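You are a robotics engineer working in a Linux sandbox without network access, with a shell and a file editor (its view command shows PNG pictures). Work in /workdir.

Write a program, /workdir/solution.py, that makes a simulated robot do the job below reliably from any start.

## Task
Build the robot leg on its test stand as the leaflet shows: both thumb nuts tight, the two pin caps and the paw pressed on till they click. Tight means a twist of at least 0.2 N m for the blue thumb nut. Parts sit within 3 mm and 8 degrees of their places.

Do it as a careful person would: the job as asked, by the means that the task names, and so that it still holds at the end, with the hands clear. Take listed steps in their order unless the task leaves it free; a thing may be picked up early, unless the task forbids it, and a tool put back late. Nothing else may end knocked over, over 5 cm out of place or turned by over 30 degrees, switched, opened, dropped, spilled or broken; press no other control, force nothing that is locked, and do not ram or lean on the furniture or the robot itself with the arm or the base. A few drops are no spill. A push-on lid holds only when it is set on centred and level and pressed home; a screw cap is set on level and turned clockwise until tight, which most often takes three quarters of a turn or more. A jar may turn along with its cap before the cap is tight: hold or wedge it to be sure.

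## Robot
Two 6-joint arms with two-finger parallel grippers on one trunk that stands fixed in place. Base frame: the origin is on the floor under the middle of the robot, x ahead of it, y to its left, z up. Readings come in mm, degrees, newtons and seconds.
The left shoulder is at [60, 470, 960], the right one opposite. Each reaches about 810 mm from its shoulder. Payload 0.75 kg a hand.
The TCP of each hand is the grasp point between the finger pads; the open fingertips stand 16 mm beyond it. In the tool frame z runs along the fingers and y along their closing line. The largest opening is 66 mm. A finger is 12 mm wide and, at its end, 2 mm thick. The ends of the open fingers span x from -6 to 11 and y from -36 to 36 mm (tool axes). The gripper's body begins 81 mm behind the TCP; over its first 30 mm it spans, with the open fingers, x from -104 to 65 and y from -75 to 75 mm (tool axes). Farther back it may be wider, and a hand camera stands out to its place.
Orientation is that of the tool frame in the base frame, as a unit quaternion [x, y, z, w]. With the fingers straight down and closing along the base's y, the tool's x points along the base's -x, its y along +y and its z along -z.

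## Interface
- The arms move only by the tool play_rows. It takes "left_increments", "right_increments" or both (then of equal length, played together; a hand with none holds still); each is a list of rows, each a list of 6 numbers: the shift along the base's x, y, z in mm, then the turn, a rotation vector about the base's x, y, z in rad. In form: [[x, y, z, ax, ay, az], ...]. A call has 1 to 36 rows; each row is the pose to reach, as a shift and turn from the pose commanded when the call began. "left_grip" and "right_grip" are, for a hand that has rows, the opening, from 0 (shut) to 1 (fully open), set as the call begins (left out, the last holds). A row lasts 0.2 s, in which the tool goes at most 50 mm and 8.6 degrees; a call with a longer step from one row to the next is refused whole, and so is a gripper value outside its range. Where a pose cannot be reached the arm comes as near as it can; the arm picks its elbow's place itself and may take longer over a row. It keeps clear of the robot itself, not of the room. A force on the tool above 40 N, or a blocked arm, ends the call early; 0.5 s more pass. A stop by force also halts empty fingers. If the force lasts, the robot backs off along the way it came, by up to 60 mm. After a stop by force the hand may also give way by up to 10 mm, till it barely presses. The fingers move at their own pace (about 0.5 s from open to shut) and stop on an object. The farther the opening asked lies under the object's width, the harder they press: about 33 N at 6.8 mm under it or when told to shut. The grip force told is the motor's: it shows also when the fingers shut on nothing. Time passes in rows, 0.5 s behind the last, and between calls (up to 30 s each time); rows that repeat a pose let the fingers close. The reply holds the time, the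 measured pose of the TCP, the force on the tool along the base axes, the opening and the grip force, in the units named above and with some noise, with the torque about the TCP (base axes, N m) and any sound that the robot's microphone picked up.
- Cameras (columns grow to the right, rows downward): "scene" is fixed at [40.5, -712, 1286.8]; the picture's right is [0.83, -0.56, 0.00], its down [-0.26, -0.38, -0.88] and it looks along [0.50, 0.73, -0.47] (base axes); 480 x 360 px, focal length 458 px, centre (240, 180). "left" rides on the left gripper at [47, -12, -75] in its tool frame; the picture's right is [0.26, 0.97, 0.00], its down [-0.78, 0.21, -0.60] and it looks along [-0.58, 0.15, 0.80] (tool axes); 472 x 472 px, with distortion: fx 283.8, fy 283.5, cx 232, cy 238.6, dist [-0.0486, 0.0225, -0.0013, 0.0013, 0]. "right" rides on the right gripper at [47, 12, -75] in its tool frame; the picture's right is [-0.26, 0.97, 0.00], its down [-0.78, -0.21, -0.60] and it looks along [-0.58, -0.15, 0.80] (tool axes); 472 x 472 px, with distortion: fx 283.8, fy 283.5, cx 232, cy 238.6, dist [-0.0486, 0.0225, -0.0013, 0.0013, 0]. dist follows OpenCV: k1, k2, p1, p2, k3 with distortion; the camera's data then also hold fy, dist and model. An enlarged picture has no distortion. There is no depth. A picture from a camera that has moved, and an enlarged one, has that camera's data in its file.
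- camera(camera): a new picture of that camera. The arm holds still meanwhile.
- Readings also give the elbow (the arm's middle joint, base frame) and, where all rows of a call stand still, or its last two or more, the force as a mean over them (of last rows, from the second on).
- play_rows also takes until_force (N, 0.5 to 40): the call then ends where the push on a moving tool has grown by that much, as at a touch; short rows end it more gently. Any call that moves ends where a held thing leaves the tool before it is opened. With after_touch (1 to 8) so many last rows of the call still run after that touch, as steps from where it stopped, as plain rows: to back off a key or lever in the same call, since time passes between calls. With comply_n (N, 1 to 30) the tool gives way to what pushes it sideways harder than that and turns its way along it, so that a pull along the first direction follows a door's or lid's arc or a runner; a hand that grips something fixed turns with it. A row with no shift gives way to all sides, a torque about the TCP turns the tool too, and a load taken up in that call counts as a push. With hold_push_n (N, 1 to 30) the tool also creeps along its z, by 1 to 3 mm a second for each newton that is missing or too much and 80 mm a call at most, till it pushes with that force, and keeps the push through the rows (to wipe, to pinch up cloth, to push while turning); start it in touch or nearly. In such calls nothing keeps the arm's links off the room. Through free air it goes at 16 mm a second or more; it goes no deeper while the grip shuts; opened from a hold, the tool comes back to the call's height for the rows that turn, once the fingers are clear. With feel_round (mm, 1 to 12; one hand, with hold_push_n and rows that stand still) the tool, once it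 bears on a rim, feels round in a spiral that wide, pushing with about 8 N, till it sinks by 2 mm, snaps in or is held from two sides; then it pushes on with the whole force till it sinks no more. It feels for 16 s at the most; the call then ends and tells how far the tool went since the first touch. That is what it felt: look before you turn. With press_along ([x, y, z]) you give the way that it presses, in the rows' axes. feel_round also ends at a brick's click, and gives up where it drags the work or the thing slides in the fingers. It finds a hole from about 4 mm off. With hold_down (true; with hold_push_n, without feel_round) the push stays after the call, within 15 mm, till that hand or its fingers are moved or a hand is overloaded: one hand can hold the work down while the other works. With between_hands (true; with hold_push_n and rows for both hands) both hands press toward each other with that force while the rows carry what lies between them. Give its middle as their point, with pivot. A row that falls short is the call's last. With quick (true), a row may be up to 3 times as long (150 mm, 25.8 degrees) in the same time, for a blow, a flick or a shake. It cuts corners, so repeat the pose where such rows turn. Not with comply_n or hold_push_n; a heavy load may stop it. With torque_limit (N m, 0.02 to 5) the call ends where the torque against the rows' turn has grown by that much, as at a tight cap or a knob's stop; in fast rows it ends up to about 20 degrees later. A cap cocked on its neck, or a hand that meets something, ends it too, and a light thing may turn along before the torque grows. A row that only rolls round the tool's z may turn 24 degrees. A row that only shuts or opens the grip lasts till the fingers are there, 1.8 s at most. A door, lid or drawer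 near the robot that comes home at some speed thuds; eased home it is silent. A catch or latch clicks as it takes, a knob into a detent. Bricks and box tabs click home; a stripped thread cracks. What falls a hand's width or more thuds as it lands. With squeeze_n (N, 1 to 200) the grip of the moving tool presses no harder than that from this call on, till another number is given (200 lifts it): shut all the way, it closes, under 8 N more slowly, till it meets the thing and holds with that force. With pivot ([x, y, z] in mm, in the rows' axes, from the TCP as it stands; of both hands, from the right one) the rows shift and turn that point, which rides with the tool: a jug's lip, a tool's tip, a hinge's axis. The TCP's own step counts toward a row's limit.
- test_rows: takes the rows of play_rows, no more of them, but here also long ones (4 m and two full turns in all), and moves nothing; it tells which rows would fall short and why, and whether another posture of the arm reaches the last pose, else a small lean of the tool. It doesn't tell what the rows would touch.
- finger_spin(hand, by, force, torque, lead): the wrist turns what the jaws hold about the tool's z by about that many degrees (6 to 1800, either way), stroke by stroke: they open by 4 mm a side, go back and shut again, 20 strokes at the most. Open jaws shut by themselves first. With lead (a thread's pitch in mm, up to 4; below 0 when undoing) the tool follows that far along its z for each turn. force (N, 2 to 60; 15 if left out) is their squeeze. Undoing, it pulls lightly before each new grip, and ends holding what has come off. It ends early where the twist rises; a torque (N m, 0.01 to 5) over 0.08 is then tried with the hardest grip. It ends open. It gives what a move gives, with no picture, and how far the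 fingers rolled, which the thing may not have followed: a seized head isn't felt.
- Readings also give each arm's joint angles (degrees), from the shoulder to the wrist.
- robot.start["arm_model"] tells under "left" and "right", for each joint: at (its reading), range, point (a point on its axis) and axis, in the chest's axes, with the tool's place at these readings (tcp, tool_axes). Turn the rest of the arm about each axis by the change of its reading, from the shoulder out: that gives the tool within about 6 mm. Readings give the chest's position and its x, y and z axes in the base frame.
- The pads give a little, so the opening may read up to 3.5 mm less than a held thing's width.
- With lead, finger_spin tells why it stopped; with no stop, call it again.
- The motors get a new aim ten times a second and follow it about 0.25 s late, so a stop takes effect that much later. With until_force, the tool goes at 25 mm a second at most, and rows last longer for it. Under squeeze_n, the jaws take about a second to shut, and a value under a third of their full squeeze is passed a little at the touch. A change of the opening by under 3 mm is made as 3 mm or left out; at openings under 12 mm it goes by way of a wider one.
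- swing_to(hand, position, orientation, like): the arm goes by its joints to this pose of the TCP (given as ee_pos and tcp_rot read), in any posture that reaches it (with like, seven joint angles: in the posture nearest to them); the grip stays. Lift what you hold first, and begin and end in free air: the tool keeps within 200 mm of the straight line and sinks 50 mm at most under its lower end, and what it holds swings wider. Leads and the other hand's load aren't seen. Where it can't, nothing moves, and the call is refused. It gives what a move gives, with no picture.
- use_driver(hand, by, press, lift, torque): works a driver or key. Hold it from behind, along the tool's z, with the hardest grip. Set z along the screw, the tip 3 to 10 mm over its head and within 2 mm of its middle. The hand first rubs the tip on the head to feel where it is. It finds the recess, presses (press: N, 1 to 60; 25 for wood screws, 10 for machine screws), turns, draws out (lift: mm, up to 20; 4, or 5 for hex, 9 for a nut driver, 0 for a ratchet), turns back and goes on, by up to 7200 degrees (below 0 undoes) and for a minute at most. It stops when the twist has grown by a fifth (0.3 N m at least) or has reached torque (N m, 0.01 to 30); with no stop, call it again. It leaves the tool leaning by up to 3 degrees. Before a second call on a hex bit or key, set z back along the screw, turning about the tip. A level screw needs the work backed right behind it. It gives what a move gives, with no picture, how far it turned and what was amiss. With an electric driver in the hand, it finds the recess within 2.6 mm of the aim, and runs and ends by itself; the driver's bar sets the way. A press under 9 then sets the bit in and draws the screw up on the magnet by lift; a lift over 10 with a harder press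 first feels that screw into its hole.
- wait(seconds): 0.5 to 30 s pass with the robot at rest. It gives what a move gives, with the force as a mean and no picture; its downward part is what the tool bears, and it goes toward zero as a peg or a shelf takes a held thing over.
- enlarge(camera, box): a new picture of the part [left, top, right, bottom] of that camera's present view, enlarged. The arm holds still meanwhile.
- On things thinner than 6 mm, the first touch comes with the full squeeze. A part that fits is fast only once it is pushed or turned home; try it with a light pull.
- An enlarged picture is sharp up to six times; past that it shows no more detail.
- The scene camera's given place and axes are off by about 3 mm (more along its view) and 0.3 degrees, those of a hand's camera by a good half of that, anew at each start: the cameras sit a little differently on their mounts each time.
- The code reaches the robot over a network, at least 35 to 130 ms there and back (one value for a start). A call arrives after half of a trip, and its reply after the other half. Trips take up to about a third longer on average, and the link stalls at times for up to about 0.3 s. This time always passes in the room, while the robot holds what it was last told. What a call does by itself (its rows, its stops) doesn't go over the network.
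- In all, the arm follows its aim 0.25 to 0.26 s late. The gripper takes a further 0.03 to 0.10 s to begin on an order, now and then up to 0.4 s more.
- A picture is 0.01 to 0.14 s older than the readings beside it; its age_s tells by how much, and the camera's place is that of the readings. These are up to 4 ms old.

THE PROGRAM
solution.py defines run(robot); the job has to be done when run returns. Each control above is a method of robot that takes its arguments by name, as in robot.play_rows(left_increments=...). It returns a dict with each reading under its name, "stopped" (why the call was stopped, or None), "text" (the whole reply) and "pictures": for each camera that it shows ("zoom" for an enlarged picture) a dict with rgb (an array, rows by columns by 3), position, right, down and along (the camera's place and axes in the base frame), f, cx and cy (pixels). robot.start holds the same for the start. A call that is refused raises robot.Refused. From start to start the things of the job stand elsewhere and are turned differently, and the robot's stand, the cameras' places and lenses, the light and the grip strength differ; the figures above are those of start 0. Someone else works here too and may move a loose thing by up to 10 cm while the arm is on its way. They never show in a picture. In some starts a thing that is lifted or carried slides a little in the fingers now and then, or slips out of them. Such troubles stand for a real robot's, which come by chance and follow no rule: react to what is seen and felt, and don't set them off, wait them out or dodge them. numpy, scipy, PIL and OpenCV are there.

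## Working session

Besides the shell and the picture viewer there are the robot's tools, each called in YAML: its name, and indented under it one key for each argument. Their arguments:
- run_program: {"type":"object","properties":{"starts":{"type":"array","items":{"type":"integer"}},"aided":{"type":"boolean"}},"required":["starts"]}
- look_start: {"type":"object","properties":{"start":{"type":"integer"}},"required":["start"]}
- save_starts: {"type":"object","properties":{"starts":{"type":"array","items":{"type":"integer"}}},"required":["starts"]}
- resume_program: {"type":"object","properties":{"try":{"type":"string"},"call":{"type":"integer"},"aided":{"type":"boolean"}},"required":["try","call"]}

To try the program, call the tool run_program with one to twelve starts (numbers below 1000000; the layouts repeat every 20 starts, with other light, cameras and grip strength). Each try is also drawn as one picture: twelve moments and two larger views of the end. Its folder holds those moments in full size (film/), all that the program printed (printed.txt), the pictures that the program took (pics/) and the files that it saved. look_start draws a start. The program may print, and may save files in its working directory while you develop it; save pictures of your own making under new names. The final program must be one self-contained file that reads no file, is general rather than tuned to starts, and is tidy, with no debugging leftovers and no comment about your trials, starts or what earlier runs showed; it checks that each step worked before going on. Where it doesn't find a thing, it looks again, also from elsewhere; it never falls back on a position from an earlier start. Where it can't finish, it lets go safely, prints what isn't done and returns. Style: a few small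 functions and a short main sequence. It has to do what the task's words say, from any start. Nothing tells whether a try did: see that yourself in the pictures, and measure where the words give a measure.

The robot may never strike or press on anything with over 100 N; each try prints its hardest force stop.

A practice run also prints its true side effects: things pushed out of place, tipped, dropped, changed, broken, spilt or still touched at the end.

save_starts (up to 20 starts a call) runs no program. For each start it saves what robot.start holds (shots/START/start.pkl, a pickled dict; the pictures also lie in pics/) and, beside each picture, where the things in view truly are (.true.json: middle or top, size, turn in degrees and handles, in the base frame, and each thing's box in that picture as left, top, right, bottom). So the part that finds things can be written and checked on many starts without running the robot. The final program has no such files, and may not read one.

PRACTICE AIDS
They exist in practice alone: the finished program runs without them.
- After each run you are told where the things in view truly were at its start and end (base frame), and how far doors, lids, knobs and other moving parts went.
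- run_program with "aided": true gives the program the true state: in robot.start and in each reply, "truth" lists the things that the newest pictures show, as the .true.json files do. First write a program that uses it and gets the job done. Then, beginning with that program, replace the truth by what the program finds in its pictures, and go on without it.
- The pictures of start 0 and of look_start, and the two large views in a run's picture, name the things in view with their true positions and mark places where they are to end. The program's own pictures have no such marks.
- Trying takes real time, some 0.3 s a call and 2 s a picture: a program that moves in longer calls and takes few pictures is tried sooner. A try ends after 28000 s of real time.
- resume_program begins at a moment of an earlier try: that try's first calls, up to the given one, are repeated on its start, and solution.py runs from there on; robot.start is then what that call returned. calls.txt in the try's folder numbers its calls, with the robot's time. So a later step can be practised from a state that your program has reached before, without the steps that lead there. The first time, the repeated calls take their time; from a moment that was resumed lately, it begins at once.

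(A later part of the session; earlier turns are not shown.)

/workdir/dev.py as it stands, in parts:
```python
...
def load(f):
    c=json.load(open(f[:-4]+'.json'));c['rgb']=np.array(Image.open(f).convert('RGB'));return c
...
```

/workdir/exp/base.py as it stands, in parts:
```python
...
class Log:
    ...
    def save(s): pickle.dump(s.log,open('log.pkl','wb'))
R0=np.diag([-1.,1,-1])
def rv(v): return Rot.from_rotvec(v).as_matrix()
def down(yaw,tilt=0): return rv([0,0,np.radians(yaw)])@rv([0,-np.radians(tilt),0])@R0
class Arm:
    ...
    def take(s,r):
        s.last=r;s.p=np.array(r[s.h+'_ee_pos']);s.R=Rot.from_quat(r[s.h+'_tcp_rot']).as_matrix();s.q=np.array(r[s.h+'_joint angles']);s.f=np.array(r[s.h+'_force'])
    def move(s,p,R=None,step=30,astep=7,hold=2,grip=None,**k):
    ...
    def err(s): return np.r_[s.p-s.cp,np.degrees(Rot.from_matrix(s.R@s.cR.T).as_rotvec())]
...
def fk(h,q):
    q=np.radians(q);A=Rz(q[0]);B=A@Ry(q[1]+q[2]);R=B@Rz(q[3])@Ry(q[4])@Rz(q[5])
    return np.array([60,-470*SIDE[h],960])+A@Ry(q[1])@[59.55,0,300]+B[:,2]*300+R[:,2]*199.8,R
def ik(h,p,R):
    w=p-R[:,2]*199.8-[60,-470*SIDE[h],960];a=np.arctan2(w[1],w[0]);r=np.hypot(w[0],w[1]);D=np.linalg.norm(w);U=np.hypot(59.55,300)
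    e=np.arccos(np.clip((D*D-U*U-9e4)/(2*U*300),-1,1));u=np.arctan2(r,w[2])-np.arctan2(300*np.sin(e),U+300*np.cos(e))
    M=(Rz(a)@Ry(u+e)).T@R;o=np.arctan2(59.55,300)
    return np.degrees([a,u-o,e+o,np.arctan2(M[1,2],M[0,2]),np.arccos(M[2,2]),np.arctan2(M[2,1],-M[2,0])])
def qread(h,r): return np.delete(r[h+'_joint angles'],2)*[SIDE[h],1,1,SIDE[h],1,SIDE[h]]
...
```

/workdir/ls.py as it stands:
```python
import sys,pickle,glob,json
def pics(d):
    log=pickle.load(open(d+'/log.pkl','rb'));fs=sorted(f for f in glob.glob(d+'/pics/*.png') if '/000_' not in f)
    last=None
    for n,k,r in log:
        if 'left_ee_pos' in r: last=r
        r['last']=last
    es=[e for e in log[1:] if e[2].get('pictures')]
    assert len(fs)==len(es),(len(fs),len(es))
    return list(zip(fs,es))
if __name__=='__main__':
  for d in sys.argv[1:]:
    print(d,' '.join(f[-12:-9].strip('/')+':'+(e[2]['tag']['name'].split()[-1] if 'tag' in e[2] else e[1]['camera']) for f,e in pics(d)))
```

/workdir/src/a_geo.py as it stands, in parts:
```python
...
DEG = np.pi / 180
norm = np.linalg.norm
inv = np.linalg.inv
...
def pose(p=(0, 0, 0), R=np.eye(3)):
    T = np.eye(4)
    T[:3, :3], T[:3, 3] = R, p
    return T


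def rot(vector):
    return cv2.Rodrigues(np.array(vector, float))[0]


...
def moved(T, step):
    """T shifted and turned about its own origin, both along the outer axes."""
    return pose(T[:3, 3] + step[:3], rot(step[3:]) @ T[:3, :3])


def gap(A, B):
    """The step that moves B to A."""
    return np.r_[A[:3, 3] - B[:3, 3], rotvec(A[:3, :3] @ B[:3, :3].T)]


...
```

View /workdir/v/a.png

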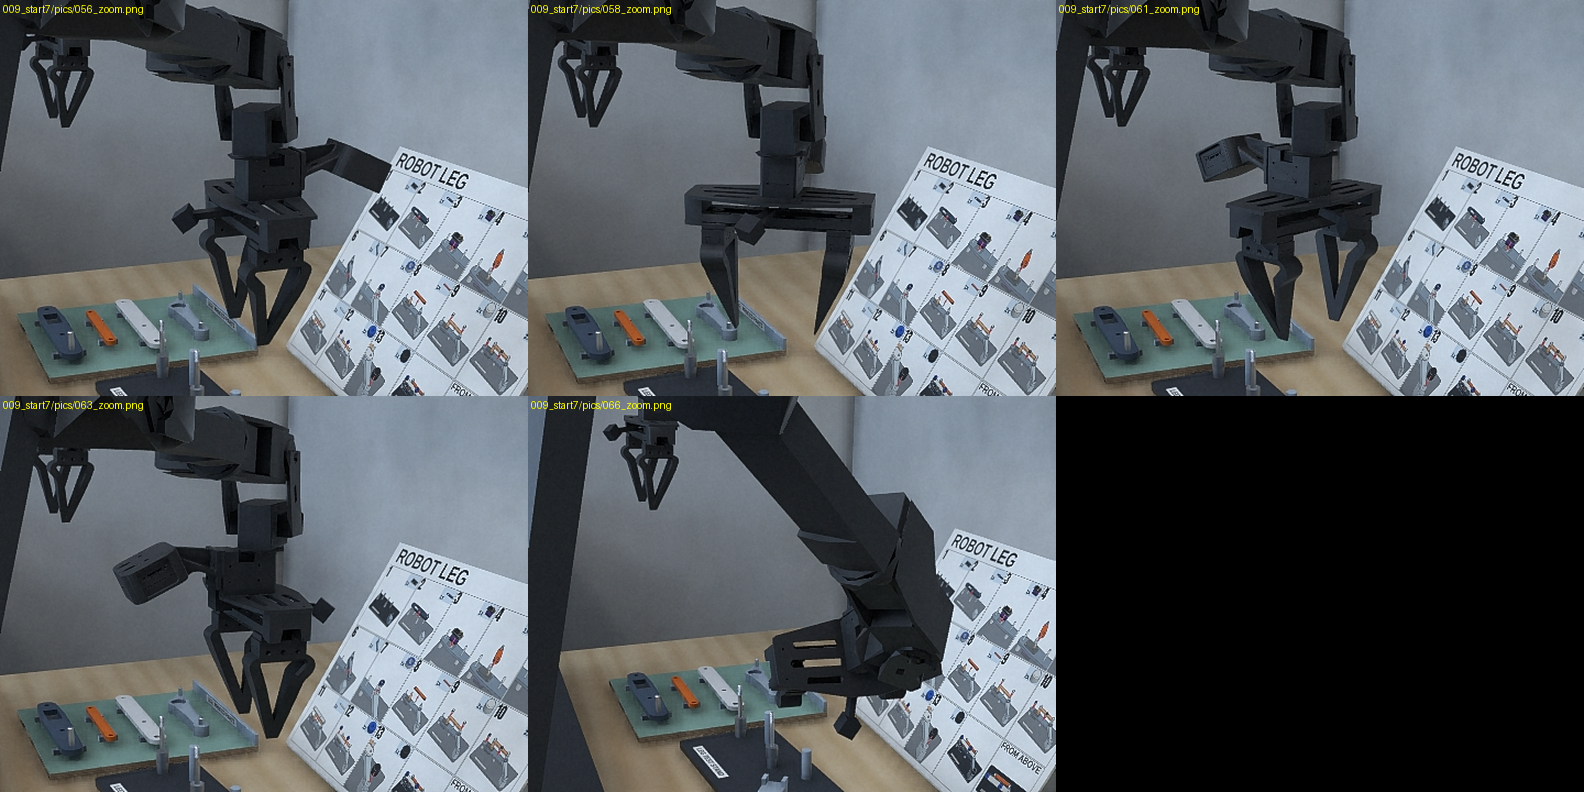

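```bash
cd /workdir; cat > an.py <<'E'
from dev import *
from models_dev import *
exec(open('exp/base.py').read().split('class Log')[0]);exec('SIDE'+open('exp/base.py').read().split('\nSIDE')[1]);R0=np.diag([-1.,1,-1])
log=pickle.load(open('runs/009_start7/log.pkl','rb'))
q=None
for n,k,r in log[2:43]:
    if 'qc' in r: qc=r['qc'][-1]
    if q is None: q=qc
    R=Rot.from_quat(r['left_tcp_rot']).as_matrix();p=np.array(r['left_ee_pos']);qj=qread('left',r)
    print(n[:4],round(qc[0]-q[0],1),qj-q,ik('left',p,R)-qj,fk('left',qj)[0]-p,p-fk('left',qc)[0])
E
python3 an.py
```

```text
play 0.0 [ 0.6  -0.59  0.3  -1.1  -0.01  0.7 ] [-0.03  0.07 -0.04  0.06  0.02 -0.15] [0.01 0.12 0.46] [1.  2.2 3.2]
wait 0.0 [ 0.6  -0.49  0.4  -1.2  -0.11  0.8 ] [-0.04 -0.06  0.01  0.16 -0.   -0.25] [-0.08 -0.09 -0.43] [0.7 2.4 2.7]
wait 0.0 [ 0.6  -0.49  0.5  -1.2  -0.11  0.8 ] [-0.07 -0.06  0.09  0.15 -0.18 -0.18] [ 0.05  0.28 -0.11] [0.2 2.4 1.8]
wait 0.0 [ 0.6  -0.39  0.5  -1.2  -0.11  0.8 ] [-0.05 -0.05  0.04  0.09 -0.13 -0.13] [-0.03  0.35 -0.32] [0.2 2.4 1.1]
play 0.3 [ 0.6  -0.19  0.8  -0.9   0.49  1.2 ] [-0.02 -0.   -0.05  0.01  0.04 -0.03] [ 0.02  0.22 -0.3 ] [-2.46  1.2   1.72]
play 0.6 [ 0.8   0.01  0.9  -0.9   0.49  1.5 ] [ 0.01  0.01  0.04 -0.05 -0.1   0.04] [-0.05  0.13  0.22] [-2.06 -1.53  3.49]
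play 0.9 [ 1.1   0.41  0.9  -0.5   0.99  1.7 ] [-0.03 -0.07  0.14 -0.01 -0.23 -0.05] [0.16 0.29 0.01] [-1.48 -2.09  4.29]
play 1.2 [ 1.5   0.61  1.4  -0.1   1.19  2.5 ] [-0.06 -0.03  0.1   0.03 -0.19 -0.11] [0.2  0.41 0.18] [-1.15 -0.97  3.94]
play 1.5 [1.5  1.01 1.5  0.3  1.49 2.5 ] [-0.03 -0.04 -0.    0.13 -0.09 -0.12] [-0.34  0.2  -0.44] [-1.54 -3.19  4.73]
play 1.6 [1.8  1.01 1.9  0.3  1.49 2.8 ] [-0.   -0.    0.09 -0.01 -0.16 -0.02] [-0.01  0.05  0.38] [-1.69 -1.17  3.22]
play 1.7 [1.8  1.11 2.   0.4  1.59 2.8 ] [-0.04  0.01 -0.09  0.06  0.01 -0.03] [-0.17  0.47 -0.41] [-2.14 -2.25  3.99]
play 1.8 [1.9  1.11 2.4  0.5  1.49 3.  ] [ 0.05  0.05 -0.06  0.03  0.03 -0.08] [-0.45 -0.29  0.19] [-2.47 -0.93  2.76]
play 1.9 [2.1  1.21 2.4  0.5  1.49 3.2 ] [ 0.01 -0.03  0.1  -0.   -0.15 -0.1 ] [-0.06 -0.1   0.22] [-1.8  -1.32  3.33]
play 2.0 [2.2  1.41 2.4  0.5  1.59 3.3 ] [ 0.   -0.01 -0.   -0.04  0.    0.01] [ 0.06  0.09 -0.1 ] [-1.82 -2.    3.28]
play 2.0 [2.2  1.41 2.4  0.5  1.59 3.3 ] [ 0.01 -0.03  0.08 -0.04 -0.05  0.02] [ 0.16 -0.11  0.1 ] [-1.92 -1.8   3.08]
play 2.0 [2.2  1.41 2.5  0.6  1.59 3.3 ] [ 0.03 -0.04  0.03 -0.15 -0.1   0.04] [-0.05  0.28 -0.23] [-1.92 -1.6   2.88]
play 1.7 [2.2  1.51 2.4  0.6  1.99 2.9 ] [ 0.   -0.01 -0.02 -0.03  0.04 -0.05] [ 0.04  0.04 -0.2 ] [-2.64  4.05 -2.11]
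play 1.4 [2.2  1.51 2.1  0.   1.69 2.9 ] [-0.02 -0.06  0.13  0.01 -0.13 -0.01] [0.25 0.02 0.06] [-1.88  5.69 -5.06]
play 1.1 [1.6  1.51 1.8  0.1  1.39 2.2 ] [ 0.06  0.03 -0.02 -0.04  0.02  0.04] [-0.3  -0.28  0.16] [-2.57  5.19 -7.87]
play 0.8 [ 1.5   1.51  1.7  -0.3   0.89  2.2 ] [ 0.01 -0.02  0.02 -0.05 -0.01 -0.01] [ 0.05 -0.02 -0.08] [ -2.38   6.57 -11.33]
play 0.5 [ 1.3   1.31  1.7  -0.8   0.59  2.1 ] [-0.01  0.02 -0.08  0.01  0.03 -0.02] [-0.2   0.26 -0.28] [ -3.03   7.72 -13.76]
play 0.4 [ 1.1   1.11  1.6  -0.8   0.39  1.8 ] [-0.    0.01  0.07  0.16 -0.09 -0.2 ] [-0.25 -0.37  0.39] [ -3.     7.56 -13.52]
play 0.3 [ 1.    1.11  1.3  -0.8   0.49  1.7 ] [ 0.   -0.02  0.05  0.02 -0.14 -0.13] [-0.24  0.08 -0.02] [ -2.56   7.1  -13.08]
play 0.2 [ 0.9   1.01  1.3  -0.8   0.09  1.5 ] [ 0.05 -0.01  0.06 -0.01 -0.17 -0.07] [-0.48 -0.09  0.08] [ -1.71   7.14 -13.55]
play 0.1 [ 0.8   1.01  1.1  -0.9   0.19  1.3 ] [ 0.07  0.01 -0.02 -0.05  0.04  0.01] [-0.27 -0.36  0.02] [ -2.06   7.57 -14.02]
play 0.0 [ 0.7   0.81  1.1  -0.9  -0.11  1.1 ] [-0.05  0.01 -0.01  0.02 -0.09 -0.15] [ 0.02  0.51 -0.04] [ -1.9   6.7 -13.5]
play 0.0 [ 0.6   0.81  1.   -0.9  -0.11  1.1 ] [ 0.04  0.02 -0.01  0.02  0.   -0.16] [-0.33 -0.31  0.12] [ -1.8   6.5 -13.1]
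play 0.0 [ 0.6   0.81  1.   -0.9  -0.11  1.1 ] [-0.01 -0.06  0.02  0.09 -0.05 -0.25] [-0.23 -0.01 -0.48] [ -1.9   6.2 -12.5]
play 0.3 [ 0.6   0.81  1.   -0.9   0.49  1.3 ] [ 0.08 -0.07  0.04 -0.1  -0.08  0.05] [-0.4  -0.2  -0.45] [-3.66  3.2  -8.28]
play 0.6 [ 0.7   0.71  1.1  -0.9   0.19  1.6 ] [-0.03  0.03  0.03 -0.05 -0.1   0.03] [0.18 0.32 0.42] [-3.56 -1.73 -3.91]
play 0.9 [ 1.    0.71  1.3  -0.3   0.79  1.7 ] [-0.02  0.04  0.01  0.05  0.   -0.05] [ 0.1  -0.05  0.43] [-2.98 -0.69 -0.91]
play 1.2 [ 1.4   0.81  1.7  -0.3   1.09  2.3 ] [-0.06 -0.07  0.05  0.09 -0.07 -0.2 ] [ 0.16  0.23 -0.39] [-3.25 -0.77  1.14]
play 1.2 [ 1.4   0.81  1.7  -0.3   1.09  2.3 ] [-0.03 -0.02 -0.01  0.03  0.05 -0.14] [ 0.16  0.03 -0.19] [-3.25 -0.57  0.94]
play 1.2 [ 1.4   0.81  1.7  -0.3   1.09  2.3 ] [-0.02 -0.03  0.02  0.03  0.02 -0.13] [ 0.16 -0.07 -0.09] [-3.25 -0.47  0.84]
play 0.6 [ 1.3   0.81  1.7  -0.5   0.59  2.3 ] [ 0.07 -0.04 -0.02 -0.1  -0.01  0.06] [-0.41 -0.1  -0.53] [-1.86  6.67 -7.51]
play 0.6 [ 1.3   0.81  1.7  -0.5   0.59  2.3 ] [ 0.06 -0.03 -0.11 -0.09  0.06  0.05] [-0.51  0.1  -0.83] [-1.76  6.47 -7.21]
play 0.6 [ 1.3   0.81  1.6  -0.5   0.59  2.3 ] [ 0.04 -0.07  0.03 -0.04 -0.05 -0.  ] [-0.22 -0.08 -0.48] [-1.66  6.27 -7.01]
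wait 0.6 [ 1.3   0.71  1.5  -0.5   0.49  2.2 ] [-0.02  0.01  0.08 -0.06 -0.13  0.06] [0.22 0.22 0.44] [-1.36  5.27 -6.41]
wait 0.6 [ 1.2   0.71  1.4  -0.5   0.49  2.2 ] [ 0.06  0.06 -0.07 -0.05  0.07  0.02] [-0.31 -0.21  0.2 ] [-1.06  4.67 -5.61]
wait 0.6 [ 1.2   0.71  1.3  -0.5   0.49  2.2 ] [-0.05  0.09 -0.11  0.03  0.07 -0.12] [0.09 0.42 0.26] [-1.06  3.67 -5.11]
play 0.6 [ 34.9  -42.89  25.2   -0.8   33.29  -9.9 ] [-0.07 -0.09  0.01  0.02 -0.08 -0.01] [-0.04  0.28 -0.37] [-100.86  309.57  159.29]
```

```bash
cd /workdir; cat > exp/e7.py <<'E'
def run(robot):
    robot=Log(robot);out=open('out.txt','w')
    try:
        L=Arm(robot,'left');R=Arm(robot,'right')
        R.move([300,-400,1100],down(0))
        A=L;A.move([430,100,980.],down(-45,15));A.move([430,100,950.],hold=4)
        def show(t):
            qc=ik('left',A.cp,A.cR);print(t,A.last['time_s'],'q-cmd',qread('left',A.last)-qc,'err',A.err(),file=out)
        show('arr')
        for d,n in((.01,4),(.3,12),(1,10),(3,6),(10,3)):
            for i in range(n): A.move(A.cp-[0,0,d],hold=1);show(f'z{d}')
        for i in range(4):
            c=A.cp-[0,0,3];r=robot.play_rows(left_increments=[[0,0,-3*min(1,(k+1)/10),0,0,0] for k in range(11)]);A.take(r);A.cp=c;show('slow3')
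        for d,n in((.1,10),(.5,5),(2,3)):
            for i in range(n): A.move(A.cp,A.cR@rv([0,np.radians(d),0]),hold=1);show(f'pitch{d}')
        for d,n in((.3,12),(1,8)):
            for i in range(n): A.move(A.cp+[d*.7,d*.7,0],hold=1);show(f'side{d}')
    finally: robot.save()
E
cat exp/base.py exp/e7.py > solution.py
```

```text
(no output)
```

run_program:
  starts: [7]
  aided: true

```text
start 7: the program ran to its end; ended at 89 s after 80 calls; force stops 0; side effects: none; picture: runs/010_start7/film.png
truly, at the start (base frame, mm): leg test stand middle [391.0, 108.0, 782.0], turned -86.0 degrees; dark thigh frame middle [303.0, 396.0, 776.0], turned -90.0 degrees; purple knee servo middle [384.0, -127.0, 773.0], turned -29.0 degrees; orange crank middle [314.0, -86.0, 761.0], turned 137.0 degrees; small knee bearing middle [268.0, 11.0, 743.0], turned -171.0 degrees; small knee bearing middle [368.0, -196.0, 754.0], turned -126.0 degrees; pale shin middle [493.0, 393.0, 765.0], turned -50.0 degrees; orange link rod middle [361.0, 395.0, 762.0], turned -90.0 degrees; aluminium spacer middle [279.0, -256.0, 761.0], turned -25.0 degrees; aluminium spacer middle [261.0, -25.0, 750.0], turned -109.0 degrees; white thigh cover middle [417.0, 396.0, 762.0], turned -90.0 degrees; white pin cap middle [443.0, -128.0, 756.0], turned 104.0 degrees; white pin cap middle [348.0, -309.0, 756.0], turned -106.0 degrees; blue thumb nut middle [501.0, -107.0, 758.0], turned -102.0 degrees; blue thumb nut middle [477.0, -303.0, 758.0], turned -90.0 degrees; black rubber paw middle [275.0, -301.0, 760.0], turned 73.0 degrees
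truly, at the end (base frame, mm): leg test stand middle [391.0, 108.0, 782.0], turned -86.0 degrees; dark thigh frame middle [303.0, 396.0, 776.0], turned -90.0 degrees; purple knee servo middle [384.0, -127.0, 773.0], turned -29.0 degrees; orange crank middle [314.0, -86.0, 761.0], turned 137.0 degrees; small knee bearing middle [268.0, 11.0, 743.0], turned -171.0 degrees; small knee bearing middle [368.0, -196.0, 754.0], turned -126.0 degrees; pale shin middle [493.0, 393.0, 765.0], turned -50.0 degrees; orange link rod middle [361.0, 395.0, 762.0], turned -90.0 degrees; aluminium spacer middle [279.0, -256.0, 761.0], turned -25.0 degrees; aluminium spacer middle [261.0, -25.0, 750.0], turned -109.0 degrees; white thigh cover middle [417.0, 396.0, 762.0], turned -90.0 degrees; white pin cap middle [443.0, -128.0, 756.0], turned 104.0 degrees; white pin cap middle [348.0, -309.0, 756.0], turned -106.0 degrees; blue thumb nut middle [501.0, -107.0, 758.0], turned -102.0 degrees; blue thumb nut middle [477.0, -303.0, 758.0], turned -90.0 degrees; black rubber paw middle [275.0, -301.0, 760.0], turned 73.0 degrees
```

```bash
cd /workdir; cat runs/010*/out.txt
```

```text
arr 6.5 q-cmd [ 0.6  -0.33  0.07 -0.8   0.05  0.4 ] err [ 1.9   2.6   3.2  -0.71  0.26  0.43]
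z0.01 7.5 q-cmd [ 0.6  -0.33  0.07 -0.8   0.06  0.4 ] err [ 1.8   2.6   2.91 -0.71  0.26  0.43]
z0.01 8.5 q-cmd [ 0.6  -0.33  0.17 -0.8   0.06  0.4 ] err [ 1.9   2.4   2.42 -0.66  0.36  0.42]
z0.01 9.4 q-cmd [ 0.6  -0.33  0.17 -0.8   0.06  0.4 ] err [ 1.8   2.5   2.23 -0.66  0.36  0.42]
z0.01 10.4 q-cmd [ 0.6  -0.33  0.17 -0.8   0.06  0.4 ] err [ 1.7   2.5   1.94 -0.66  0.36  0.42]
z0.3 11.4 q-cmd [ 0.6  -0.34  0.13 -0.8   0.11  0.4 ] err [ 1.5   2.6   2.14 -0.5   0.42  0.32]
z0.3 12.4 q-cmd [ 0.6  -0.36  0.09 -0.8   0.06  0.4 ] err [ 1.5   2.5   2.24 -0.65  0.36  0.32]
z0.3 13.4 q-cmd [ 0.6  -0.37  0.16 -0.8   0.11  0.5 ] err [ 1.4   2.5   2.34 -0.5   0.42  0.32]
z0.3 14.3 q-cmd [ 0.5  -0.38  0.12 -0.8   0.16  0.5 ] err [ 1.2   2.5   2.64 -0.5   0.42  0.32]
z0.3 15.3 q-cmd [ 0.5  -0.2   0.08 -0.8   0.11  0.5 ] err [ 1.3   2.4   1.14 -0.5   0.42  0.32]
z0.3 16.3 q-cmd [ 0.5  -0.21  0.05 -0.8   0.16  0.5 ] err [ 1.2   2.3   1.34 -0.5   0.42  0.32]
z0.3 17.3 q-cmd [ 0.5  -0.22  0.01 -0.8  -0.08  0.5 ] err [ 1.7   1.6   1.54 -0.69  0.25  0.32]
z0.3 18.3 q-cmd [ 0.5  -0.24  0.07 -0.8  -0.03  0.5 ] err [ 1.6   1.6   1.54 -0.65  0.36  0.32]
z0.3 19.2 q-cmd [ 0.5  -0.15  0.04 -0.8   0.02  0.5 ] err [ 1.6   1.8   1.44 -0.64  0.35  0.21]
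z0.3 20.2 q-cmd [ 0.5  -0.17 -0.   -0.8   0.07  0.5 ] err [ 1.5   1.7   1.54 -0.49  0.41  0.22]
z0.3 21.2 q-cmd [ 0.5  -0.18 -0.04 -0.8   0.12  0.5 ] err [ 1.4   1.8   1.64 -0.49  0.41  0.22]
z0.3 22.2 q-cmd [ 0.5  -0.19 -0.07 -0.8   0.17  0.5 ] err [ 1.2   1.9   1.94 -0.49  0.41  0.22]
z1 23.2 q-cmd [ 0.5  -0.24  0.01 -0.8   0.03  0.5 ] err [ 1.3   1.9   1.64 -0.64  0.35  0.21]
z1 24.1 q-cmd [ 0.5  -0.29 -0.01 -0.8   0.1   0.5 ] err [ 1.4   1.6   2.34 -0.64  0.35  0.21]
z1 25.1 q-cmd [ 0.5  -0.33  0.17 -0.8  -0.03  0.5 ] err [ 1.1   1.9   1.74 -0.64  0.35  0.21]
z1 26.1 q-cmd [ 0.5  -0.28  0.15 -0.8   0.04  0.5 ] err [ 1.3   1.7   2.54 -0.64  0.35  0.21]
z1 27.1 q-cmd [ 0.5  -0.33  0.03 -0.8   0.1   0.5 ] err [ 1.2   1.5   2.94 -0.64  0.35  0.21]
z1 28.1 q-cmd [ 0.5  -0.38 -0.09 -0.8   0.17  0.5 ] err [ 1.3   1.3   3.74 -0.68  0.25  0.22]
z1 29.1 q-cmd [ 0.5  -0.33 -0.1  -1.1   0.13  0.8 ] err [ 0.6   0.8   3.44 -0.82  0.41 -0.07]
z1 30.0 q-cmd [ 0.5  -0.28 -0.12 -1.1   0.2   0.9 ] err [ 0.5   0.6   3.34 -0.69  0.48  0.04]
z1 31.0 q-cmd [ 0.5  -0.33 -0.03 -1.1   0.27  0.9 ] err [ 0.6   1.    3.64 -0.82  0.41 -0.07]
z1 32.0 q-cmd [ 0.5  -0.28  0.05 -1.1   0.03  0.9 ] err [ 0.7   0.8   2.84 -0.82  0.41 -0.07]
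z3 33.0 q-cmd [ 0.5  -0.34  0.01 -1.2   0.13  0.9 ] err [ 0.5   0.6   3.24 -0.82  0.41 -0.07]
z3 33.9 q-cmd [ 0.5  -0.3  -0.02 -1.2   0.12  0.9 ] err [ 0.6   0.8   3.24 -0.82  0.41 -0.07]
z3 35.0 q-cmd [ 0.5  -0.07 -0.24 -1.2   0.31  0.9 ] err [ 0.7   0.4   1.94 -0.63  0.58 -0.07]
z3 35.9 q-cmd [ 0.5  -0.14 -0.46 -1.2   0.5   0.9 ] err [ 1.3  -0.2   3.54 -0.78  0.52 -0.08]
z3 36.9 q-cmd [ 0.5  -0.31 -0.17 -1.2   0.38  0.9 ] err [ 0.8   0.7   3.64 -0.78  0.52 -0.08]
z3 37.9 q-cmd [ 0.5  -0.29 -0.27 -1.2   0.37  0.9 ] err [ 0.7   0.4   4.44 -0.78  0.52 -0.08]
z10 38.9 q-cmd [ 0.5  -0.23 -0.34 -1.2   0.37  0.9 ] err [ 1.4  -0.1   4.04 -0.82  0.41 -0.07]
z10 39.9 q-cmd [ 0.5  -0.41 -0.04 -1.2   0.24  1.  ] err [ 0.5   0.4   3.94 -0.82  0.41 -0.07]
z10 40.8 q-cmd [ 0.5  -0.23 -0.37 -1.2   0.3   1.  ] err [ 1.2  -0.2   3.64 -0.82  0.41 -0.07]
slow3 43.6 q-cmd [ 0.4  -0.36  0.1  -1.3   0.26  1.1 ] err [-0.1   0.9   2.44 -0.63  0.58 -0.07]
slow3 46.4 q-cmd [ 0.4  -0.39  0.17 -1.3   0.12  1.1 ] err [-0.2   1.1   2.64 -0.63  0.58 -0.07]
slow3 49.2 q-cmd [ 0.5  -0.32  0.05 -1.3   0.18  1.2 ] err [-0.1   1.    2.44 -0.63  0.58 -0.07]
slow3 52.0 q-cmd [ 0.5  -0.56  0.13 -1.3   0.23  1.2 ] err [ 0.2   0.8   4.04 -0.82  0.41 -0.07]
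pitch0.1 52.9 q-cmd [ 0.5  -0.52  0.24 -1.3   0.07  1.2 ] err [-0.2   0.8   3.64 -0.85  0.45 -0.08]
pitch0.1 53.9 q-cmd [ 0.5  -0.57  0.35 -1.3  -0.08  1.2 ] err [-0.2   0.9   3.44 -0.92  0.38 -0.07]
pitch0.1 54.9 q-cmd [ 0.5  -0.62  0.46 -1.3  -0.24  1.2 ] err [-0.3   0.9   3.24 -0.85  0.37 -0.07]
pitch0.1 55.9 q-cmd [ 0.5  -0.37  0.57 -1.1   0.2   1.2 ] err [-1.6   3.3  -0.46 -0.28  0.9  -0.17]
pitch0.1 56.9 q-cmd [ 0.5  -0.33  0.68 -1.1   0.05  1.2 ] err [-1.6   3.2  -0.46 -0.35  0.83 -0.17]
pitch0.1 57.8 q-cmd [ 0.5  -0.38  0.79 -1.1  -0.11  1.2 ] err [-1.5   3.2  -0.36 -0.42  0.76 -0.17]
pitch0.1 58.8 q-cmd [ 0.5  -0.34  0.8  -1.1   0.03  1.2 ] err [-2.4   3.8  -1.96 -0.14  0.92 -0.22]
pitch0.1 59.8 q-cmd [ 0.5  -0.39  0.91 -1.1  -0.03  1.2 ] err [-2.4   3.8  -1.86 -0.21  0.85 -0.22]
pitch0.1 60.8 q-cmd [ 0.4  -0.34  0.93 -1.1  -0.18  1.2 ] err [-2.2   3.6  -1.76 -0.38  0.82 -0.23]
pitch0.1 61.8 q-cmd [ 0.4  -0.4   1.04 -1.1  -0.34  1.2 ] err [-2.2   3.5  -1.76 -0.45  0.75 -0.23]
pitch0.5 62.7 q-cmd [ 0.4  -0.37  0.99 -1.1  -0.13  1.2 ] err [-2.5   3.7  -2.06 -0.27  0.81 -0.17]
pitch0.5 63.7 q-cmd [ 0.4  -0.64  1.36 -1.1  -0.31  1.2 ] err [-3.1   4.5  -1.46 -0.39  0.73 -0.17]
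pitch0.5 64.7 q-cmd [ 0.4  -0.52  1.22 -1.1  -0.4   1.2 ] err [-2.7   4.   -1.46 -0.31  0.81 -0.17]
pitch0.5 65.7 q-cmd [ 0.4  -0.51  1.09 -1.1  -0.08  1.2 ] err [-2.6   3.8  -1.16 -0.28  0.8  -0.12]
pitch0.5 66.7 q-cmd [ 0.4  -0.69  1.46 -1.1  -0.47  1.2 ] err [-3.2   4.2  -1.46 -0.34  0.82 -0.23]
pitch2 67.7 q-cmd [ 0.5  -0.58  1.19 -1.3  -0.21  1.2 ] err [-3.1   3.5  -1.16 -0.52  0.89 -0.29]
pitch2 68.7 q-cmd [ 0.5  -0.72  1.59 -1.2  -0.57  1.2 ] err [-3.2   4.   -1.36 -0.54  0.76 -0.22]
pitch2 69.6 q-cmd [ 0.5  -0.53  1.06 -0.9   0.07  1.1 ] err [-2.5   4.   -0.56 -0.16  0.97 -0.26]
side0.3 70.6 q-cmd [ 0.47 -0.53  0.96 -0.9   0.07  1.06] err [-2.61  3.69 -0.56 -0.16  0.97 -0.26]
side0.3 71.6 q-cmd [ 0.43 -0.33  0.86 -0.89  0.07  1.03] err [-2.72  3.28 -1.56 -0.16  0.97 -0.26]
side0.3 72.6 q-cmd [ 0.4  -0.33  0.86 -0.89  0.07  0.99] err [-2.83  2.87 -1.46 -0.16  0.97 -0.26]
side0.3 73.5 q-cmd [ 0.36 -0.33  0.87 -0.89  0.07  0.96] err [-2.84  2.56 -1.36 -0.16  0.97 -0.26]
side0.3 74.5 q-cmd [ 0.33 -0.33  0.77 -0.88  0.06  0.92] err [-2.95  2.25 -1.26 -0.16  0.97 -0.26]
side0.3 75.5 q-cmd [ 0.3  -0.23  0.77 -0.88  0.06  0.89] err [-3.06  1.94 -1.36 -0.16  0.97 -0.26]
side0.3 76.5 q-cmd [ 0.26 -0.23  0.77 -0.88  0.06  0.85] err [-3.27  1.93 -1.36 -0.16  0.97 -0.26]
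side0.3 77.5 q-cmd [ 0.23 -0.23  0.67 -0.87  0.16  0.82] err [-3.68  1.92 -1.36 -0.16  0.97 -0.26]
side0.3 78.6 q-cmd [ 0.2  -0.23  0.67 -0.87  0.16  0.78] err [-3.69  1.71 -1.26 -0.16  0.97 -0.26]
side0.3 79.6 q-cmd [ 0.16 -0.23  0.57 -0.86  0.16  0.75] err [-3.7   1.4  -1.16 -0.16  0.97 -0.26]
side0.3 80.6 q-cmd [ 0.13 -0.23  0.57 -0.86  0.16  0.71] err [-3.81  1.09 -1.16 -0.16  0.97 -0.26]
side0.3 81.6 q-cmd [ 0.09 -0.23  0.57 -0.86  0.16  0.68] err [-3.92  0.88 -1.06 -0.16  0.97 -0.26]
side1 82.5 q-cmd [-0.02 -0.23  0.57 -0.85  0.16  0.66] err [-4.02  0.18 -1.06 -0.16  0.97 -0.26]
side1 83.5 q-cmd [-0.03 -0.24  0.58 -0.83  0.16  0.55] err [-4.42 -0.22 -1.06 -0.16  0.97 -0.26]
side1 84.5 q-cmd [-0.04 -0.14  0.58 -0.82  0.16  0.63] err [-4.02  0.08 -1.06 -0.16  0.97 -0.26]
side1 85.5 q-cmd [-0.06 -0.14  0.58 -0.81  0.16  0.51] err [-4.32 -0.22 -1.06 -0.16  0.97 -0.26]
side1 86.5 q-cmd [ 0.03 -0.14  0.59 -0.8   0.15  0.59] err [-3.82  0.38 -1.16 -0.21  0.86 -0.26]
side1 87.4 q-cmd [ 0.12 -0.15  0.5  -0.79  0.15  0.68] err [-3.12  0.98 -1.26 -0.25  0.76 -0.26]
side1 88.4 q-cmd [ 0.01 -0.15  0.5  -0.77  0.15  0.56] err [-3.72  0.28 -1.36 -0.25  0.76 -0.26]
side1 89.4 q-cmd [-0.1  -0.16  0.51 -0.76  0.04  0.54] err [-4.22 -0.42 -1.36 -0.25  0.76 -0.26]
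```

```bash
cd /workdir; cat > src/b_arm.py <<'E'


# ---------------------------------------------------------------- the arms

LOWEST_JOINTS = np.array([-170, -100, 14, -120, 12, -170])
HIGHEST_JOINTS = np.array([170, 67, 172, 120, 122, 170])
FRICTION = np.array([.3, .65, .5, .12, .12, .3])        # degrees by which each joint trails its aim
SAG = np.array([0, .14, .1, .16, .11, 0])               # degrees of sag for each mm that a degree lifts the tool


def forward(q):
    """The tool's pose from the shoulder at joint angles q, and how each degree of them moves it."""
    T, frames = np.eye(4), []
    links = (0, 0, 0), (0, 0, 0), (59.55, 0, 300), (0, 0, 300), (0, 0, 0), (0, 0, 0)
    for angle, axis, link in zip(q, (Z, Y, Y, Z, Y, Z), links):
        T = T @ pose(link, rot(axis * angle * DEG))
        frames.append((T[:3, 3], T[:3, :3] @ axis))
    T = T @ pose(Z * 199.8)
    points, axes = np.array(frames).transpose(1, 0, 2)
    return T, np.c_[np.cross(axes, T[:3, 3] - points), axes].T * DEG


def backward(T):
    """The joint angles, elbow up, that put the tool at T from the shoulder; the elbow's is 0 out of reach."""
    x, y, z = T[:3, 3] - 199.8 * T[:3, 2]
    upper, offset = np.hypot(59.55, 300), np.arctan2(59.55, 300)
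    bend = np.arccos(np.clip((x * x + y * y + z * z - upper ** 2 - 300 ** 2) / (600 * upper), -1, 1))
    lean = np.arctan2(np.hypot(x, y), z) - np.arctan2(300 * np.sin(bend), upper + 300 * np.cos(bend))
    turn = np.arctan2(y, x)
    M = (rot(Z * turn) @ rot(Y * (lean + bend))).T @ T[:3, :3]
    wrist = np.arctan2(M[1, 2], M[0, 2]), np.arccos(np.clip(M[2, 2], -1, 1)), np.arctan2(M[2, 1], -M[2, 0])
    return np.array([turn, lean - offset, (bend + offset) * (bend > 0), *wrist]) / DEG


def camera_pose(picture):
    axes = np.array([picture["right"], picture["down"], picture["along"]]).T
    return pose(picture["position"], Rotation.from_matrix(axes).as_matrix())


class Arm:
    """One arm: its readings, the errors in them, and moves that allow for its soft, sticky joints."""

    def __init__(self, robot, side):
        self.robot, self.side = robot, side
        s = self.sign = 1 if side == "left" else -1
        self.shoulder = pose((60, 470 * s, 960))
        self.errors = np.zeros(11)
        self.mount = camera_pose(dict(position=(47, -12.6 * s, -75.5), right=(.2565 * s, .9665, 0),
                                      down=(-.7755, .206 * s, -.5965), along=(-.577, .153 * s, .8025)))
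        self.note(robot.start)
        self.told_mount = inv(self.read) @ camera_pose(robot.start["pictures"][side])
        self.sent = self.shoulder @ forward(self.q + self.sag(self.q))[0]
        self.trim = np.zeros(6)

    def note(self, reply):
        self.reply = reply
        self.read = pose(reply[self.side + "_ee_pos"], Rotation.from_quat(reply[self.side + "_tcp_rot"]).as_matrix())
        self.q = backward(inv(self.shoulder) @ self.read)
        self.opening = reply[self.side + "_opening"]

    def base(self):
        return moved(self.shoulder, np.r_[self.errors[6:9], self.errors[9:] * DEG, 0])

    def tool(self, q=None):
        """Where the tool truly is at these readings."""
        return self.base() @ forward((self.q if q is None else q) + self.errors[:6])[0]

    def joints(self, T):
        """The readings at which the tool truly is at T."""
        return backward(inv(self.base()) @ T) - self.errors[:6]

    def sag(self, q):
        return SAG * forward(q)[1][2]

    def play(self, aims, grip=None, **options):
        """Sends the motors through these joint angles, one a row; longer steps are split."""
        poses = [self.sent]
        for q0, q1 in zip([backward(inv(self.shoulder) @ self.sent), *aims], aims):
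            step = gap(forward(q1)[0], forward(q0)[0])
            turns = abs(q1 - q0)
            n = int(max(norm(step[:3]) / 36, norm(step[3:]) / DEG / 6.5, turns[:3].sum() / 8, turns[3:].max() / 7)) + 1
            poses += [self.shoulder @ forward(q0 + (q1 - q0) * (k + 1) / n)[0] for k in range(n)]
        for first in range(1, len(poses), 36):
            rows = {self.side + "_increments": [gap(T, self.sent).tolist() for T in poses[first:first + 36]]}
            if grip is not None:
                rows[self.side + "_grip"] = float(np.clip(grip / 66, 0, 1))
            self.note(self.robot.play_rows(**rows, **options))
            self.sent = poses[first:first + 36][-1]
E
cat > exp/log.py <<'E'

import pickle, time
np.set_printoptions(precision=2, suppress=True, linewidth=200)
OUT = open('out.txt', 'w')
def log(*a): print(*a, file=OUT, flush=True)
class Log:
    def __init__(s,robot):
        s.r=robot; s.start=robot.start; s.Refused=robot.Refused; s.log=[('start',{},s.strip(robot.start))]
    def strip(s,r):
        d=dict(r)
        if d.get('pictures'): d['pictures']={k:{a:b for a,b in v.items() if a!='rgb'} for k,v in d['pictures'].items()}
        return d
    def __getattr__(s,n):
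        f=getattr(s.r,n)
        def g(**k):
            t=time.time(); r=f(**k); d=s.strip(r); d['real']=time.time()-t; s.log.append((n,k,d)); return r
        return g
    def save(s): pickle.dump(s.log,open('log.pkl','wb'))
def down(yaw,tilt=0): return rot([0,0,yaw*DEG])@rot([0,-tilt*DEG,0])@np.diag([-1.,1,-1])
E
cat > exp/e8.py <<'E'
def run(robot):
    robot=Log(robot)
    try:
        L=Arm(robot,'left');R=Arm(robot,'right')
        R.play([R.joints(pose((300,-400,1100),down(0)))])
        A=L
        def peck(T,kind):
            q=A.joints(T);up=A.joints(moved(T,np.r_[0,0,8,0,0,0]))-q
            way=np.where(abs(up)>.2,np.sign(up),1)
            g=q+A.sag(q)+A.trim-way*FRICTION
            back=up+way*(2*FRICTION+.3)
            if kind==0: A.play([g+back,g+back,g+up,g+up/2,g,g])
            if kind==1: A.play([g+back,g+back,g,g])
            if kind==2: A.play([g+back,g+back,g+up*.6,g,g,g])
            return q-A.q
        for p,yaw,tilt in (((430,100,900),-45,15),((560,60,900),120,-30),((330,380,880),70,0)):
            T=pose(p,down(yaw,tilt));A.play([A.joints(T)])
            for kind in range(3):
                A.trim*=0
                for i in range(7):
                    G=moved(T,np.r_[0,0,-4*(i>4),0,0,0])
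                    e=peck(G,kind);g=gap(A.tool(),G);log(kind,i,g[:3],g[3:]/DEG,e)
                    if i<2: A.trim+=e
    finally: robot.save()
E
cat src/a_geo.py src/b_arm.py exp/log.py exp/e8.py > solution.py
```

```text
(no output)
```

run_program:
  starts: [7]
  aided: true

```text
start 7: the program ran to its end; ended at 121 s after 67 calls; force stops 0; side effects: none; picture: runs/011_start7/film.png
truly, at the start (base frame, mm): leg test stand middle [391.0, 108.0, 782.0], turned -86.0 degrees; dark thigh frame middle [303.0, 396.0, 776.0], turned -90.0 degrees; purple knee servo middle [384.0, -127.0, 773.0], turned -29.0 degrees; orange crank middle [314.0, -86.0, 761.0], turned 137.0 degrees; small knee bearing middle [268.0, 11.0, 743.0], turned -171.0 degrees; small knee bearing middle [368.0, -196.0, 754.0], turned -126.0 degrees; pale shin middle [493.0, 393.0, 765.0], turned -50.0 degrees; orange link rod middle [361.0, 395.0, 762.0], turned -90.0 degrees; aluminium spacer middle [279.0, -256.0, 761.0], turned -25.0 degrees; aluminium spacer middle [261.0, -25.0, 750.0], turned -109.0 degrees; white thigh cover middle [417.0, 396.0, 762.0], turned -90.0 degrees; white pin cap middle [443.0, -128.0, 756.0], turned 104.0 degrees; white pin cap middle [348.0, -309.0, 756.0], turned -106.0 degrees; blue thumb nut middle [501.0, -107.0, 758.0], turned -102.0 degrees; blue thumb nut middle [477.0, -303.0, 758.0], turned -90.0 degrees; black rubber paw middle [275.0, -301.0, 760.0], turned 73.0 degrees
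truly, at the end (base frame, mm): leg test stand middle [391.0, 108.0, 782.0], turned -86.0 degrees; dark thigh frame middle [303.0, 396.0, 776.0], turned -90.0 degrees; purple knee servo middle [384.0, -127.0, 773.0], turned -29.0 degrees; orange crank middle [314.0, -86.0, 761.0], turned 137.0 degrees; small knee bearing middle [268.0, 11.0, 743.0], turned -171.0 degrees; small knee bearing middle [368.0, -196.0, 754.0], turned -126.0 degrees; pale shin middle [493.0, 393.0, 765.0], turned -50.0 degrees; orange link rod middle [361.0, 395.0, 762.0], turned -90.0 degrees; aluminium spacer middle [279.0, -256.0, 761.0], turned -25.0 degrees; aluminium spacer middle [261.0, -25.0, 750.0], turned -109.0 degrees; white thigh cover middle [417.0, 396.0, 762.0], turned -90.0 degrees; white pin cap middle [443.0, -128.0, 756.0], turned 104.0 degrees; white pin cap middle [348.0, -309.0, 756.0], turned -106.0 degrees; blue thumb nut middle [501.0, -107.0, 758.0], turned -102.0 degrees; blue thumb nut middle [477.0, -303.0, 758.0], turned -90.0 degrees; black rubber paw middle [275.0, -301.0, 760.0], turned 73.0 degrees
```

```bash
cd /workdir; cat runs/011*/out.txt
```

```text
0 0 [ 0.7 -0.2  0.7] [-0.09 -0.12  0.3 ] [-0.    0.01  0.09 -0.12  0.04  0.36]
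0 1 [ 0.9  0.2 -0.6] [-0.16 -0.12 -0.22] [-0.13 -0.02 -0.12  0.14  0.34 -0.41]
0 2 [-0.8 -0.4  0.9] [0.27 0.1  0.11] [ 0.17 -0.03  0.29 -0.23 -0.52  0.36]
0 3 [-0.5 -1.3 -0.4] [0.27 0.1  0.11] [ 0.22 -0.28  0.44 -0.25 -0.42  0.42]
0 4 [-0.7 -0.8 -0.8] [ 0.22 -0.    0.22] [ 0.22 -0.15  0.13 -0.32 -0.12  0.56]
0 5 [-1.2 -0.8  0.4] [0.16 0.13 0.05] [ 0.19 -0.03  0.18 -0.1  -0.35  0.28]
0 6 [-2.6  0.2 -0.9] [0.16 0.13 0.05] [ 0.22  0.18 -0.45 -0.12  0.07  0.32]
1 0 [ 2.1  2.  -1.3] [ 0.03 -0.19  0.07] [-0.28 -0.04 -0.21 -0.12  0.36 -0.18]
1 1 [-0.5 -1.1 -0.2] [ 0.03 -0.19  0.07] [ 0.21 -0.03 -0.01 -0.27  0.15  0.38]
1 2 [-1.4 -0.7  0.8] [-0.24  0.05  0.02] [ 0.1   0.22 -0.23  0.2   0.15  0.05]
1 3 [-1.3 -0.2  1.2] [-0.24  0.05  0.02] [ 0.05  0.3  -0.29  0.22  0.12 -0.01]
1 4 [-1.9  0.1  0.5] [-0.24  0.05  0.02] [ 0.07  0.37 -0.54  0.21  0.31  0.02]
1 5 [-1.1  0.5  0.9] [-0.09  0.11  0.03] [-0.    0.26 -0.26  0.16 -0.02 -0.04]
1 6 [ 0.2 -0.3  1.4] [-0.09  0.11  0.03] [-0.05  0.03  0.24  0.18 -0.29 -0.09]
2 0 [0.  0.5 0.3] [-0.18 -0.1   0.04] [-0.06  0.19 -0.3   0.07  0.3  -0.05]
2 1 [0.7 0.4 0.4] [ 0.34 -0.07 -0.02] [ 0.02 -0.12  0.32 -0.35 -0.39  0.12]
2 2 [ 0.6 -0.3  0.5] [-0.18 -0.1   0.04] [-0.04  0.03  0.02  0.07  0.15 -0.03]
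2 3 [-0.4  0.4 -1.1] [-0.18 -0.1   0.04] [-0.02  0.14 -0.49  0.06  0.55 -0.  ]
2 4 [-0.2 -0.4 -2.1] [-0.27 -0.08 -0.12] [-0.02 -0.04 -0.41  0.21  0.7  -0.23]
2 5 [-1.6 -0.4 -1.3] [-0.42  0.02  0.37] [ 0.09  0.22 -0.69  0.23  0.76  0.38]
2 6 [-0.4 -0.3  0.4] [-0.3  -0.03  0.28] [ 0.01  0.17 -0.25  0.14  0.32  0.25]
0 0 [ 0.4 -0.7  1.2] [-0.24 -0.28 -0.06] [ 0.02  0.12 -0.11  0.12  0.33 -0.17]
0 1 [-0.3 -0.8  0. ] [-0.13 -0.21 -0.27] [ 0.05  0.07 -0.21  0.17  0.32 -0.38]
0 2 [ 0.1  1.2 -1. ] [-0.07  0.07  0.1 ] [-0.12  0.12 -0.43  0.17  0.27 -0.13]
0 3 [ 0.5  1.1 -0.6] [-0.1   0.13  0.35] [-0.11  0.07 -0.25  0.08  0.19  0.2 ]
0 4 [-0.6  1.3  0.2] [-0.01  0.46  0.18] [-0.13  0.1  -0.08  0.2  -0.38  0.14]
0 5 [ 0.1  1.8 -0.3] [-0.02  0.21  0.24] [-0.16  0.17 -0.35  0.12  0.04  0.05]
0 6 [-0.1  1.  -1.2] [0.21 0.62 0.23] [-0.1  -0.31  0.52 -0.03 -0.78  0.39]
1 0 [ 2.2 -0.9  0.9] [-0.31 -0.24 -0.18] [-0.12 -0.36  0.71  0.29 -0.06 -0.39]
1 1 [-0.7 -0.7  0.1] [-0.08  0.11  0.25] [ 0.1   0.06 -0.09 -0.05  0.07  0.4 ]
1 2 [-1.2  2.5  0.2] [ 0.02 -0.17 -0.26] [-0.14  0.72 -1.34  0.23  0.62 -0.69]
1 3 [-1.5  0.2  1.9] [-0.02 -0.02 -0.3 ] [ 0.02  0.42 -0.43  0.16 -0.03 -0.33]
1 4 [-1.3 -1.6  3.1] [ 0.03 -0.27  0.03] [ 0.27  0.34 -0.08 -0.37  0.03  0.42]
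1 5 [-2.4 -0.8  1.2] [-0.17 -0.45 -0.12] [ 0.23  0.78 -1.35  0.    1.04 -0.17]
1 6 [-0.8 -0.4  0.5] [ 0.12 -0.33  0.06] [ 0.18  0.3  -0.49 -0.38  0.44  0.23]
2 0 [-0.2 -0.6  1.3] [-0.38 -0.2  -0.3 ] [-0.05  0.23 -0.32  0.49  0.36 -0.61]
2 1 [0.2 0.9 1.6] [ 0.01  0.15 -0.01] [-0.11  0.07  0.21  0.07 -0.43 -0.03]
2 2 [ 0.9  0.  -2.5] [-0.15 -0.3   0.12] [-0.02 -0.05 -0.49  0.06  0.86 -0.15]
2 3 [ 0.1 -0.3 -1.5] [-0.03 -0.08  0.14] [ 0.05 -0.05 -0.21 -0.07  0.38  0.12]
2 4 [ 1.4 -2.1  0.8] [-0.21 -0.3  -0.16] [ 0.07 -0.37  0.74  0.05 -0.03 -0.1 ]
2 5 [-0.1 -1.7 -0.9] [ 0.01 -0.23  0.18] [ 0.22 -0.12  0.02 -0.33  0.38  0.43]
2 6 [-0.9  0.6 -3.2] [0.25 0.18 0.18] [ 0.06 -0.05 -0.43 -0.21  0.24  0.25]
0 0 [-1.4  0.9 -1.7] [-0.17  0.44  0.3 ] [-0.29 -0.17 -0.21  0.38  0.01 -0.22]
0 1 [ 0.8 -0.3 -0.9] [ 0.07 -0.09 -0.2 ] [ 0.07 -0.22  0.05 -0.12  0.24 -0.06]
0 2 [ 1.2 -1.1  0.6] [-0.07  0.09 -0.11] [ 0.07 -0.21  0.4   0.12 -0.25 -0.11]
0 3 [ 0.  -1.1 -0.5] [0.25 0.04 0.05] [ 0.37 -0.19  0.11 -0.29 -0.04  0.59]
0 4 [ 0.8 -0.9  0.4] [-0.   -0.    0.05] [ 0.12 -0.13  0.25  0.   -0.12  0.17]
0 5 [-0.5 -1.5  0. ] [ 0.13 -0.19  0.3 ] [ 0.45  0.08 -0.09 -0.24  0.15  0.9 ]
0 6 [-0.3 -0.8 -0.8] [-0.03 -0.16  0.05] [ 0.19 -0.01 -0.19 -0.03  0.35  0.26]
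1 0 [ 0.9  0.2 -2.1] [-0.13  0.19  0.3 ] [-0.22 -0.49  0.08  0.23  0.27 -0.06]
1 1 [-1.5  0.1 -0.7] [ 0.25  0.04 -0.27] [ 0.24  0.09 -0.27 -0.29  0.07  0.14]
1 2 [ 0.   0.2 -0.2] [-0.23  0.12  0.3 ] [-0.22 -0.04  0.    0.32 -0.   -0.11]
1 3 [0.2 0.9 0.8] [-0.07  0.09  0.05] [-0.25  0.08  0.1   0.12 -0.25 -0.27]
1 4 [-1.3  0.7  0.6] [-0.25 -0.04  0.05] [-0.21  0.39 -0.32  0.29  0.05 -0.34]
1 5 [-0.9  1.1  0.4] [-0.03 -0.16  0.21] [-0.14  0.35 -0.32 -0.03  0.13  0.09]
1 6 [0.  0.5 1.2] [-0.13  0.19  0.21] [-0.22  0.1   0.16  0.23 -0.41 -0.16]
2 0 [-1.2  0.7 -1.7] [0.19 0.13 0.21] [ 0.04 -0.1  -0.29 -0.17  0.21  0.35]
2 1 [ 0.4 -0.8 -0.8] [-0.2   0.28  0.05] [-0.07 -0.33  0.2   0.35 -0.08 -0.23]
2 2 [0.9 0.7 0.9] [-0.   -0.   -0.11] [-0.19  0.01  0.21  0.   -0.21 -0.3 ]
2 3 [ 0.2  0.1 -1.3] [ 0.17 -0.44  0.05] [ 0.18  0.02 -0.34 -0.38  0.68  0.46]
2 4 [-0.3  0.6 -1.4] [-0.03 -0.16  0.05] [-0.08 -0.01 -0.33 -0.03  0.5  -0.01]
2 5 [-0.8 -0.1  0.5] [-0.13  0.19  0.05] [-0.06  0.11 -0.01  0.23 -0.24 -0.15]
2 6 [-0.3 -0.4  0. ] [-0.06 -0.32  0.05] [ 0.13  0.21 -0.26 -0.06  0.37  0.22]
```

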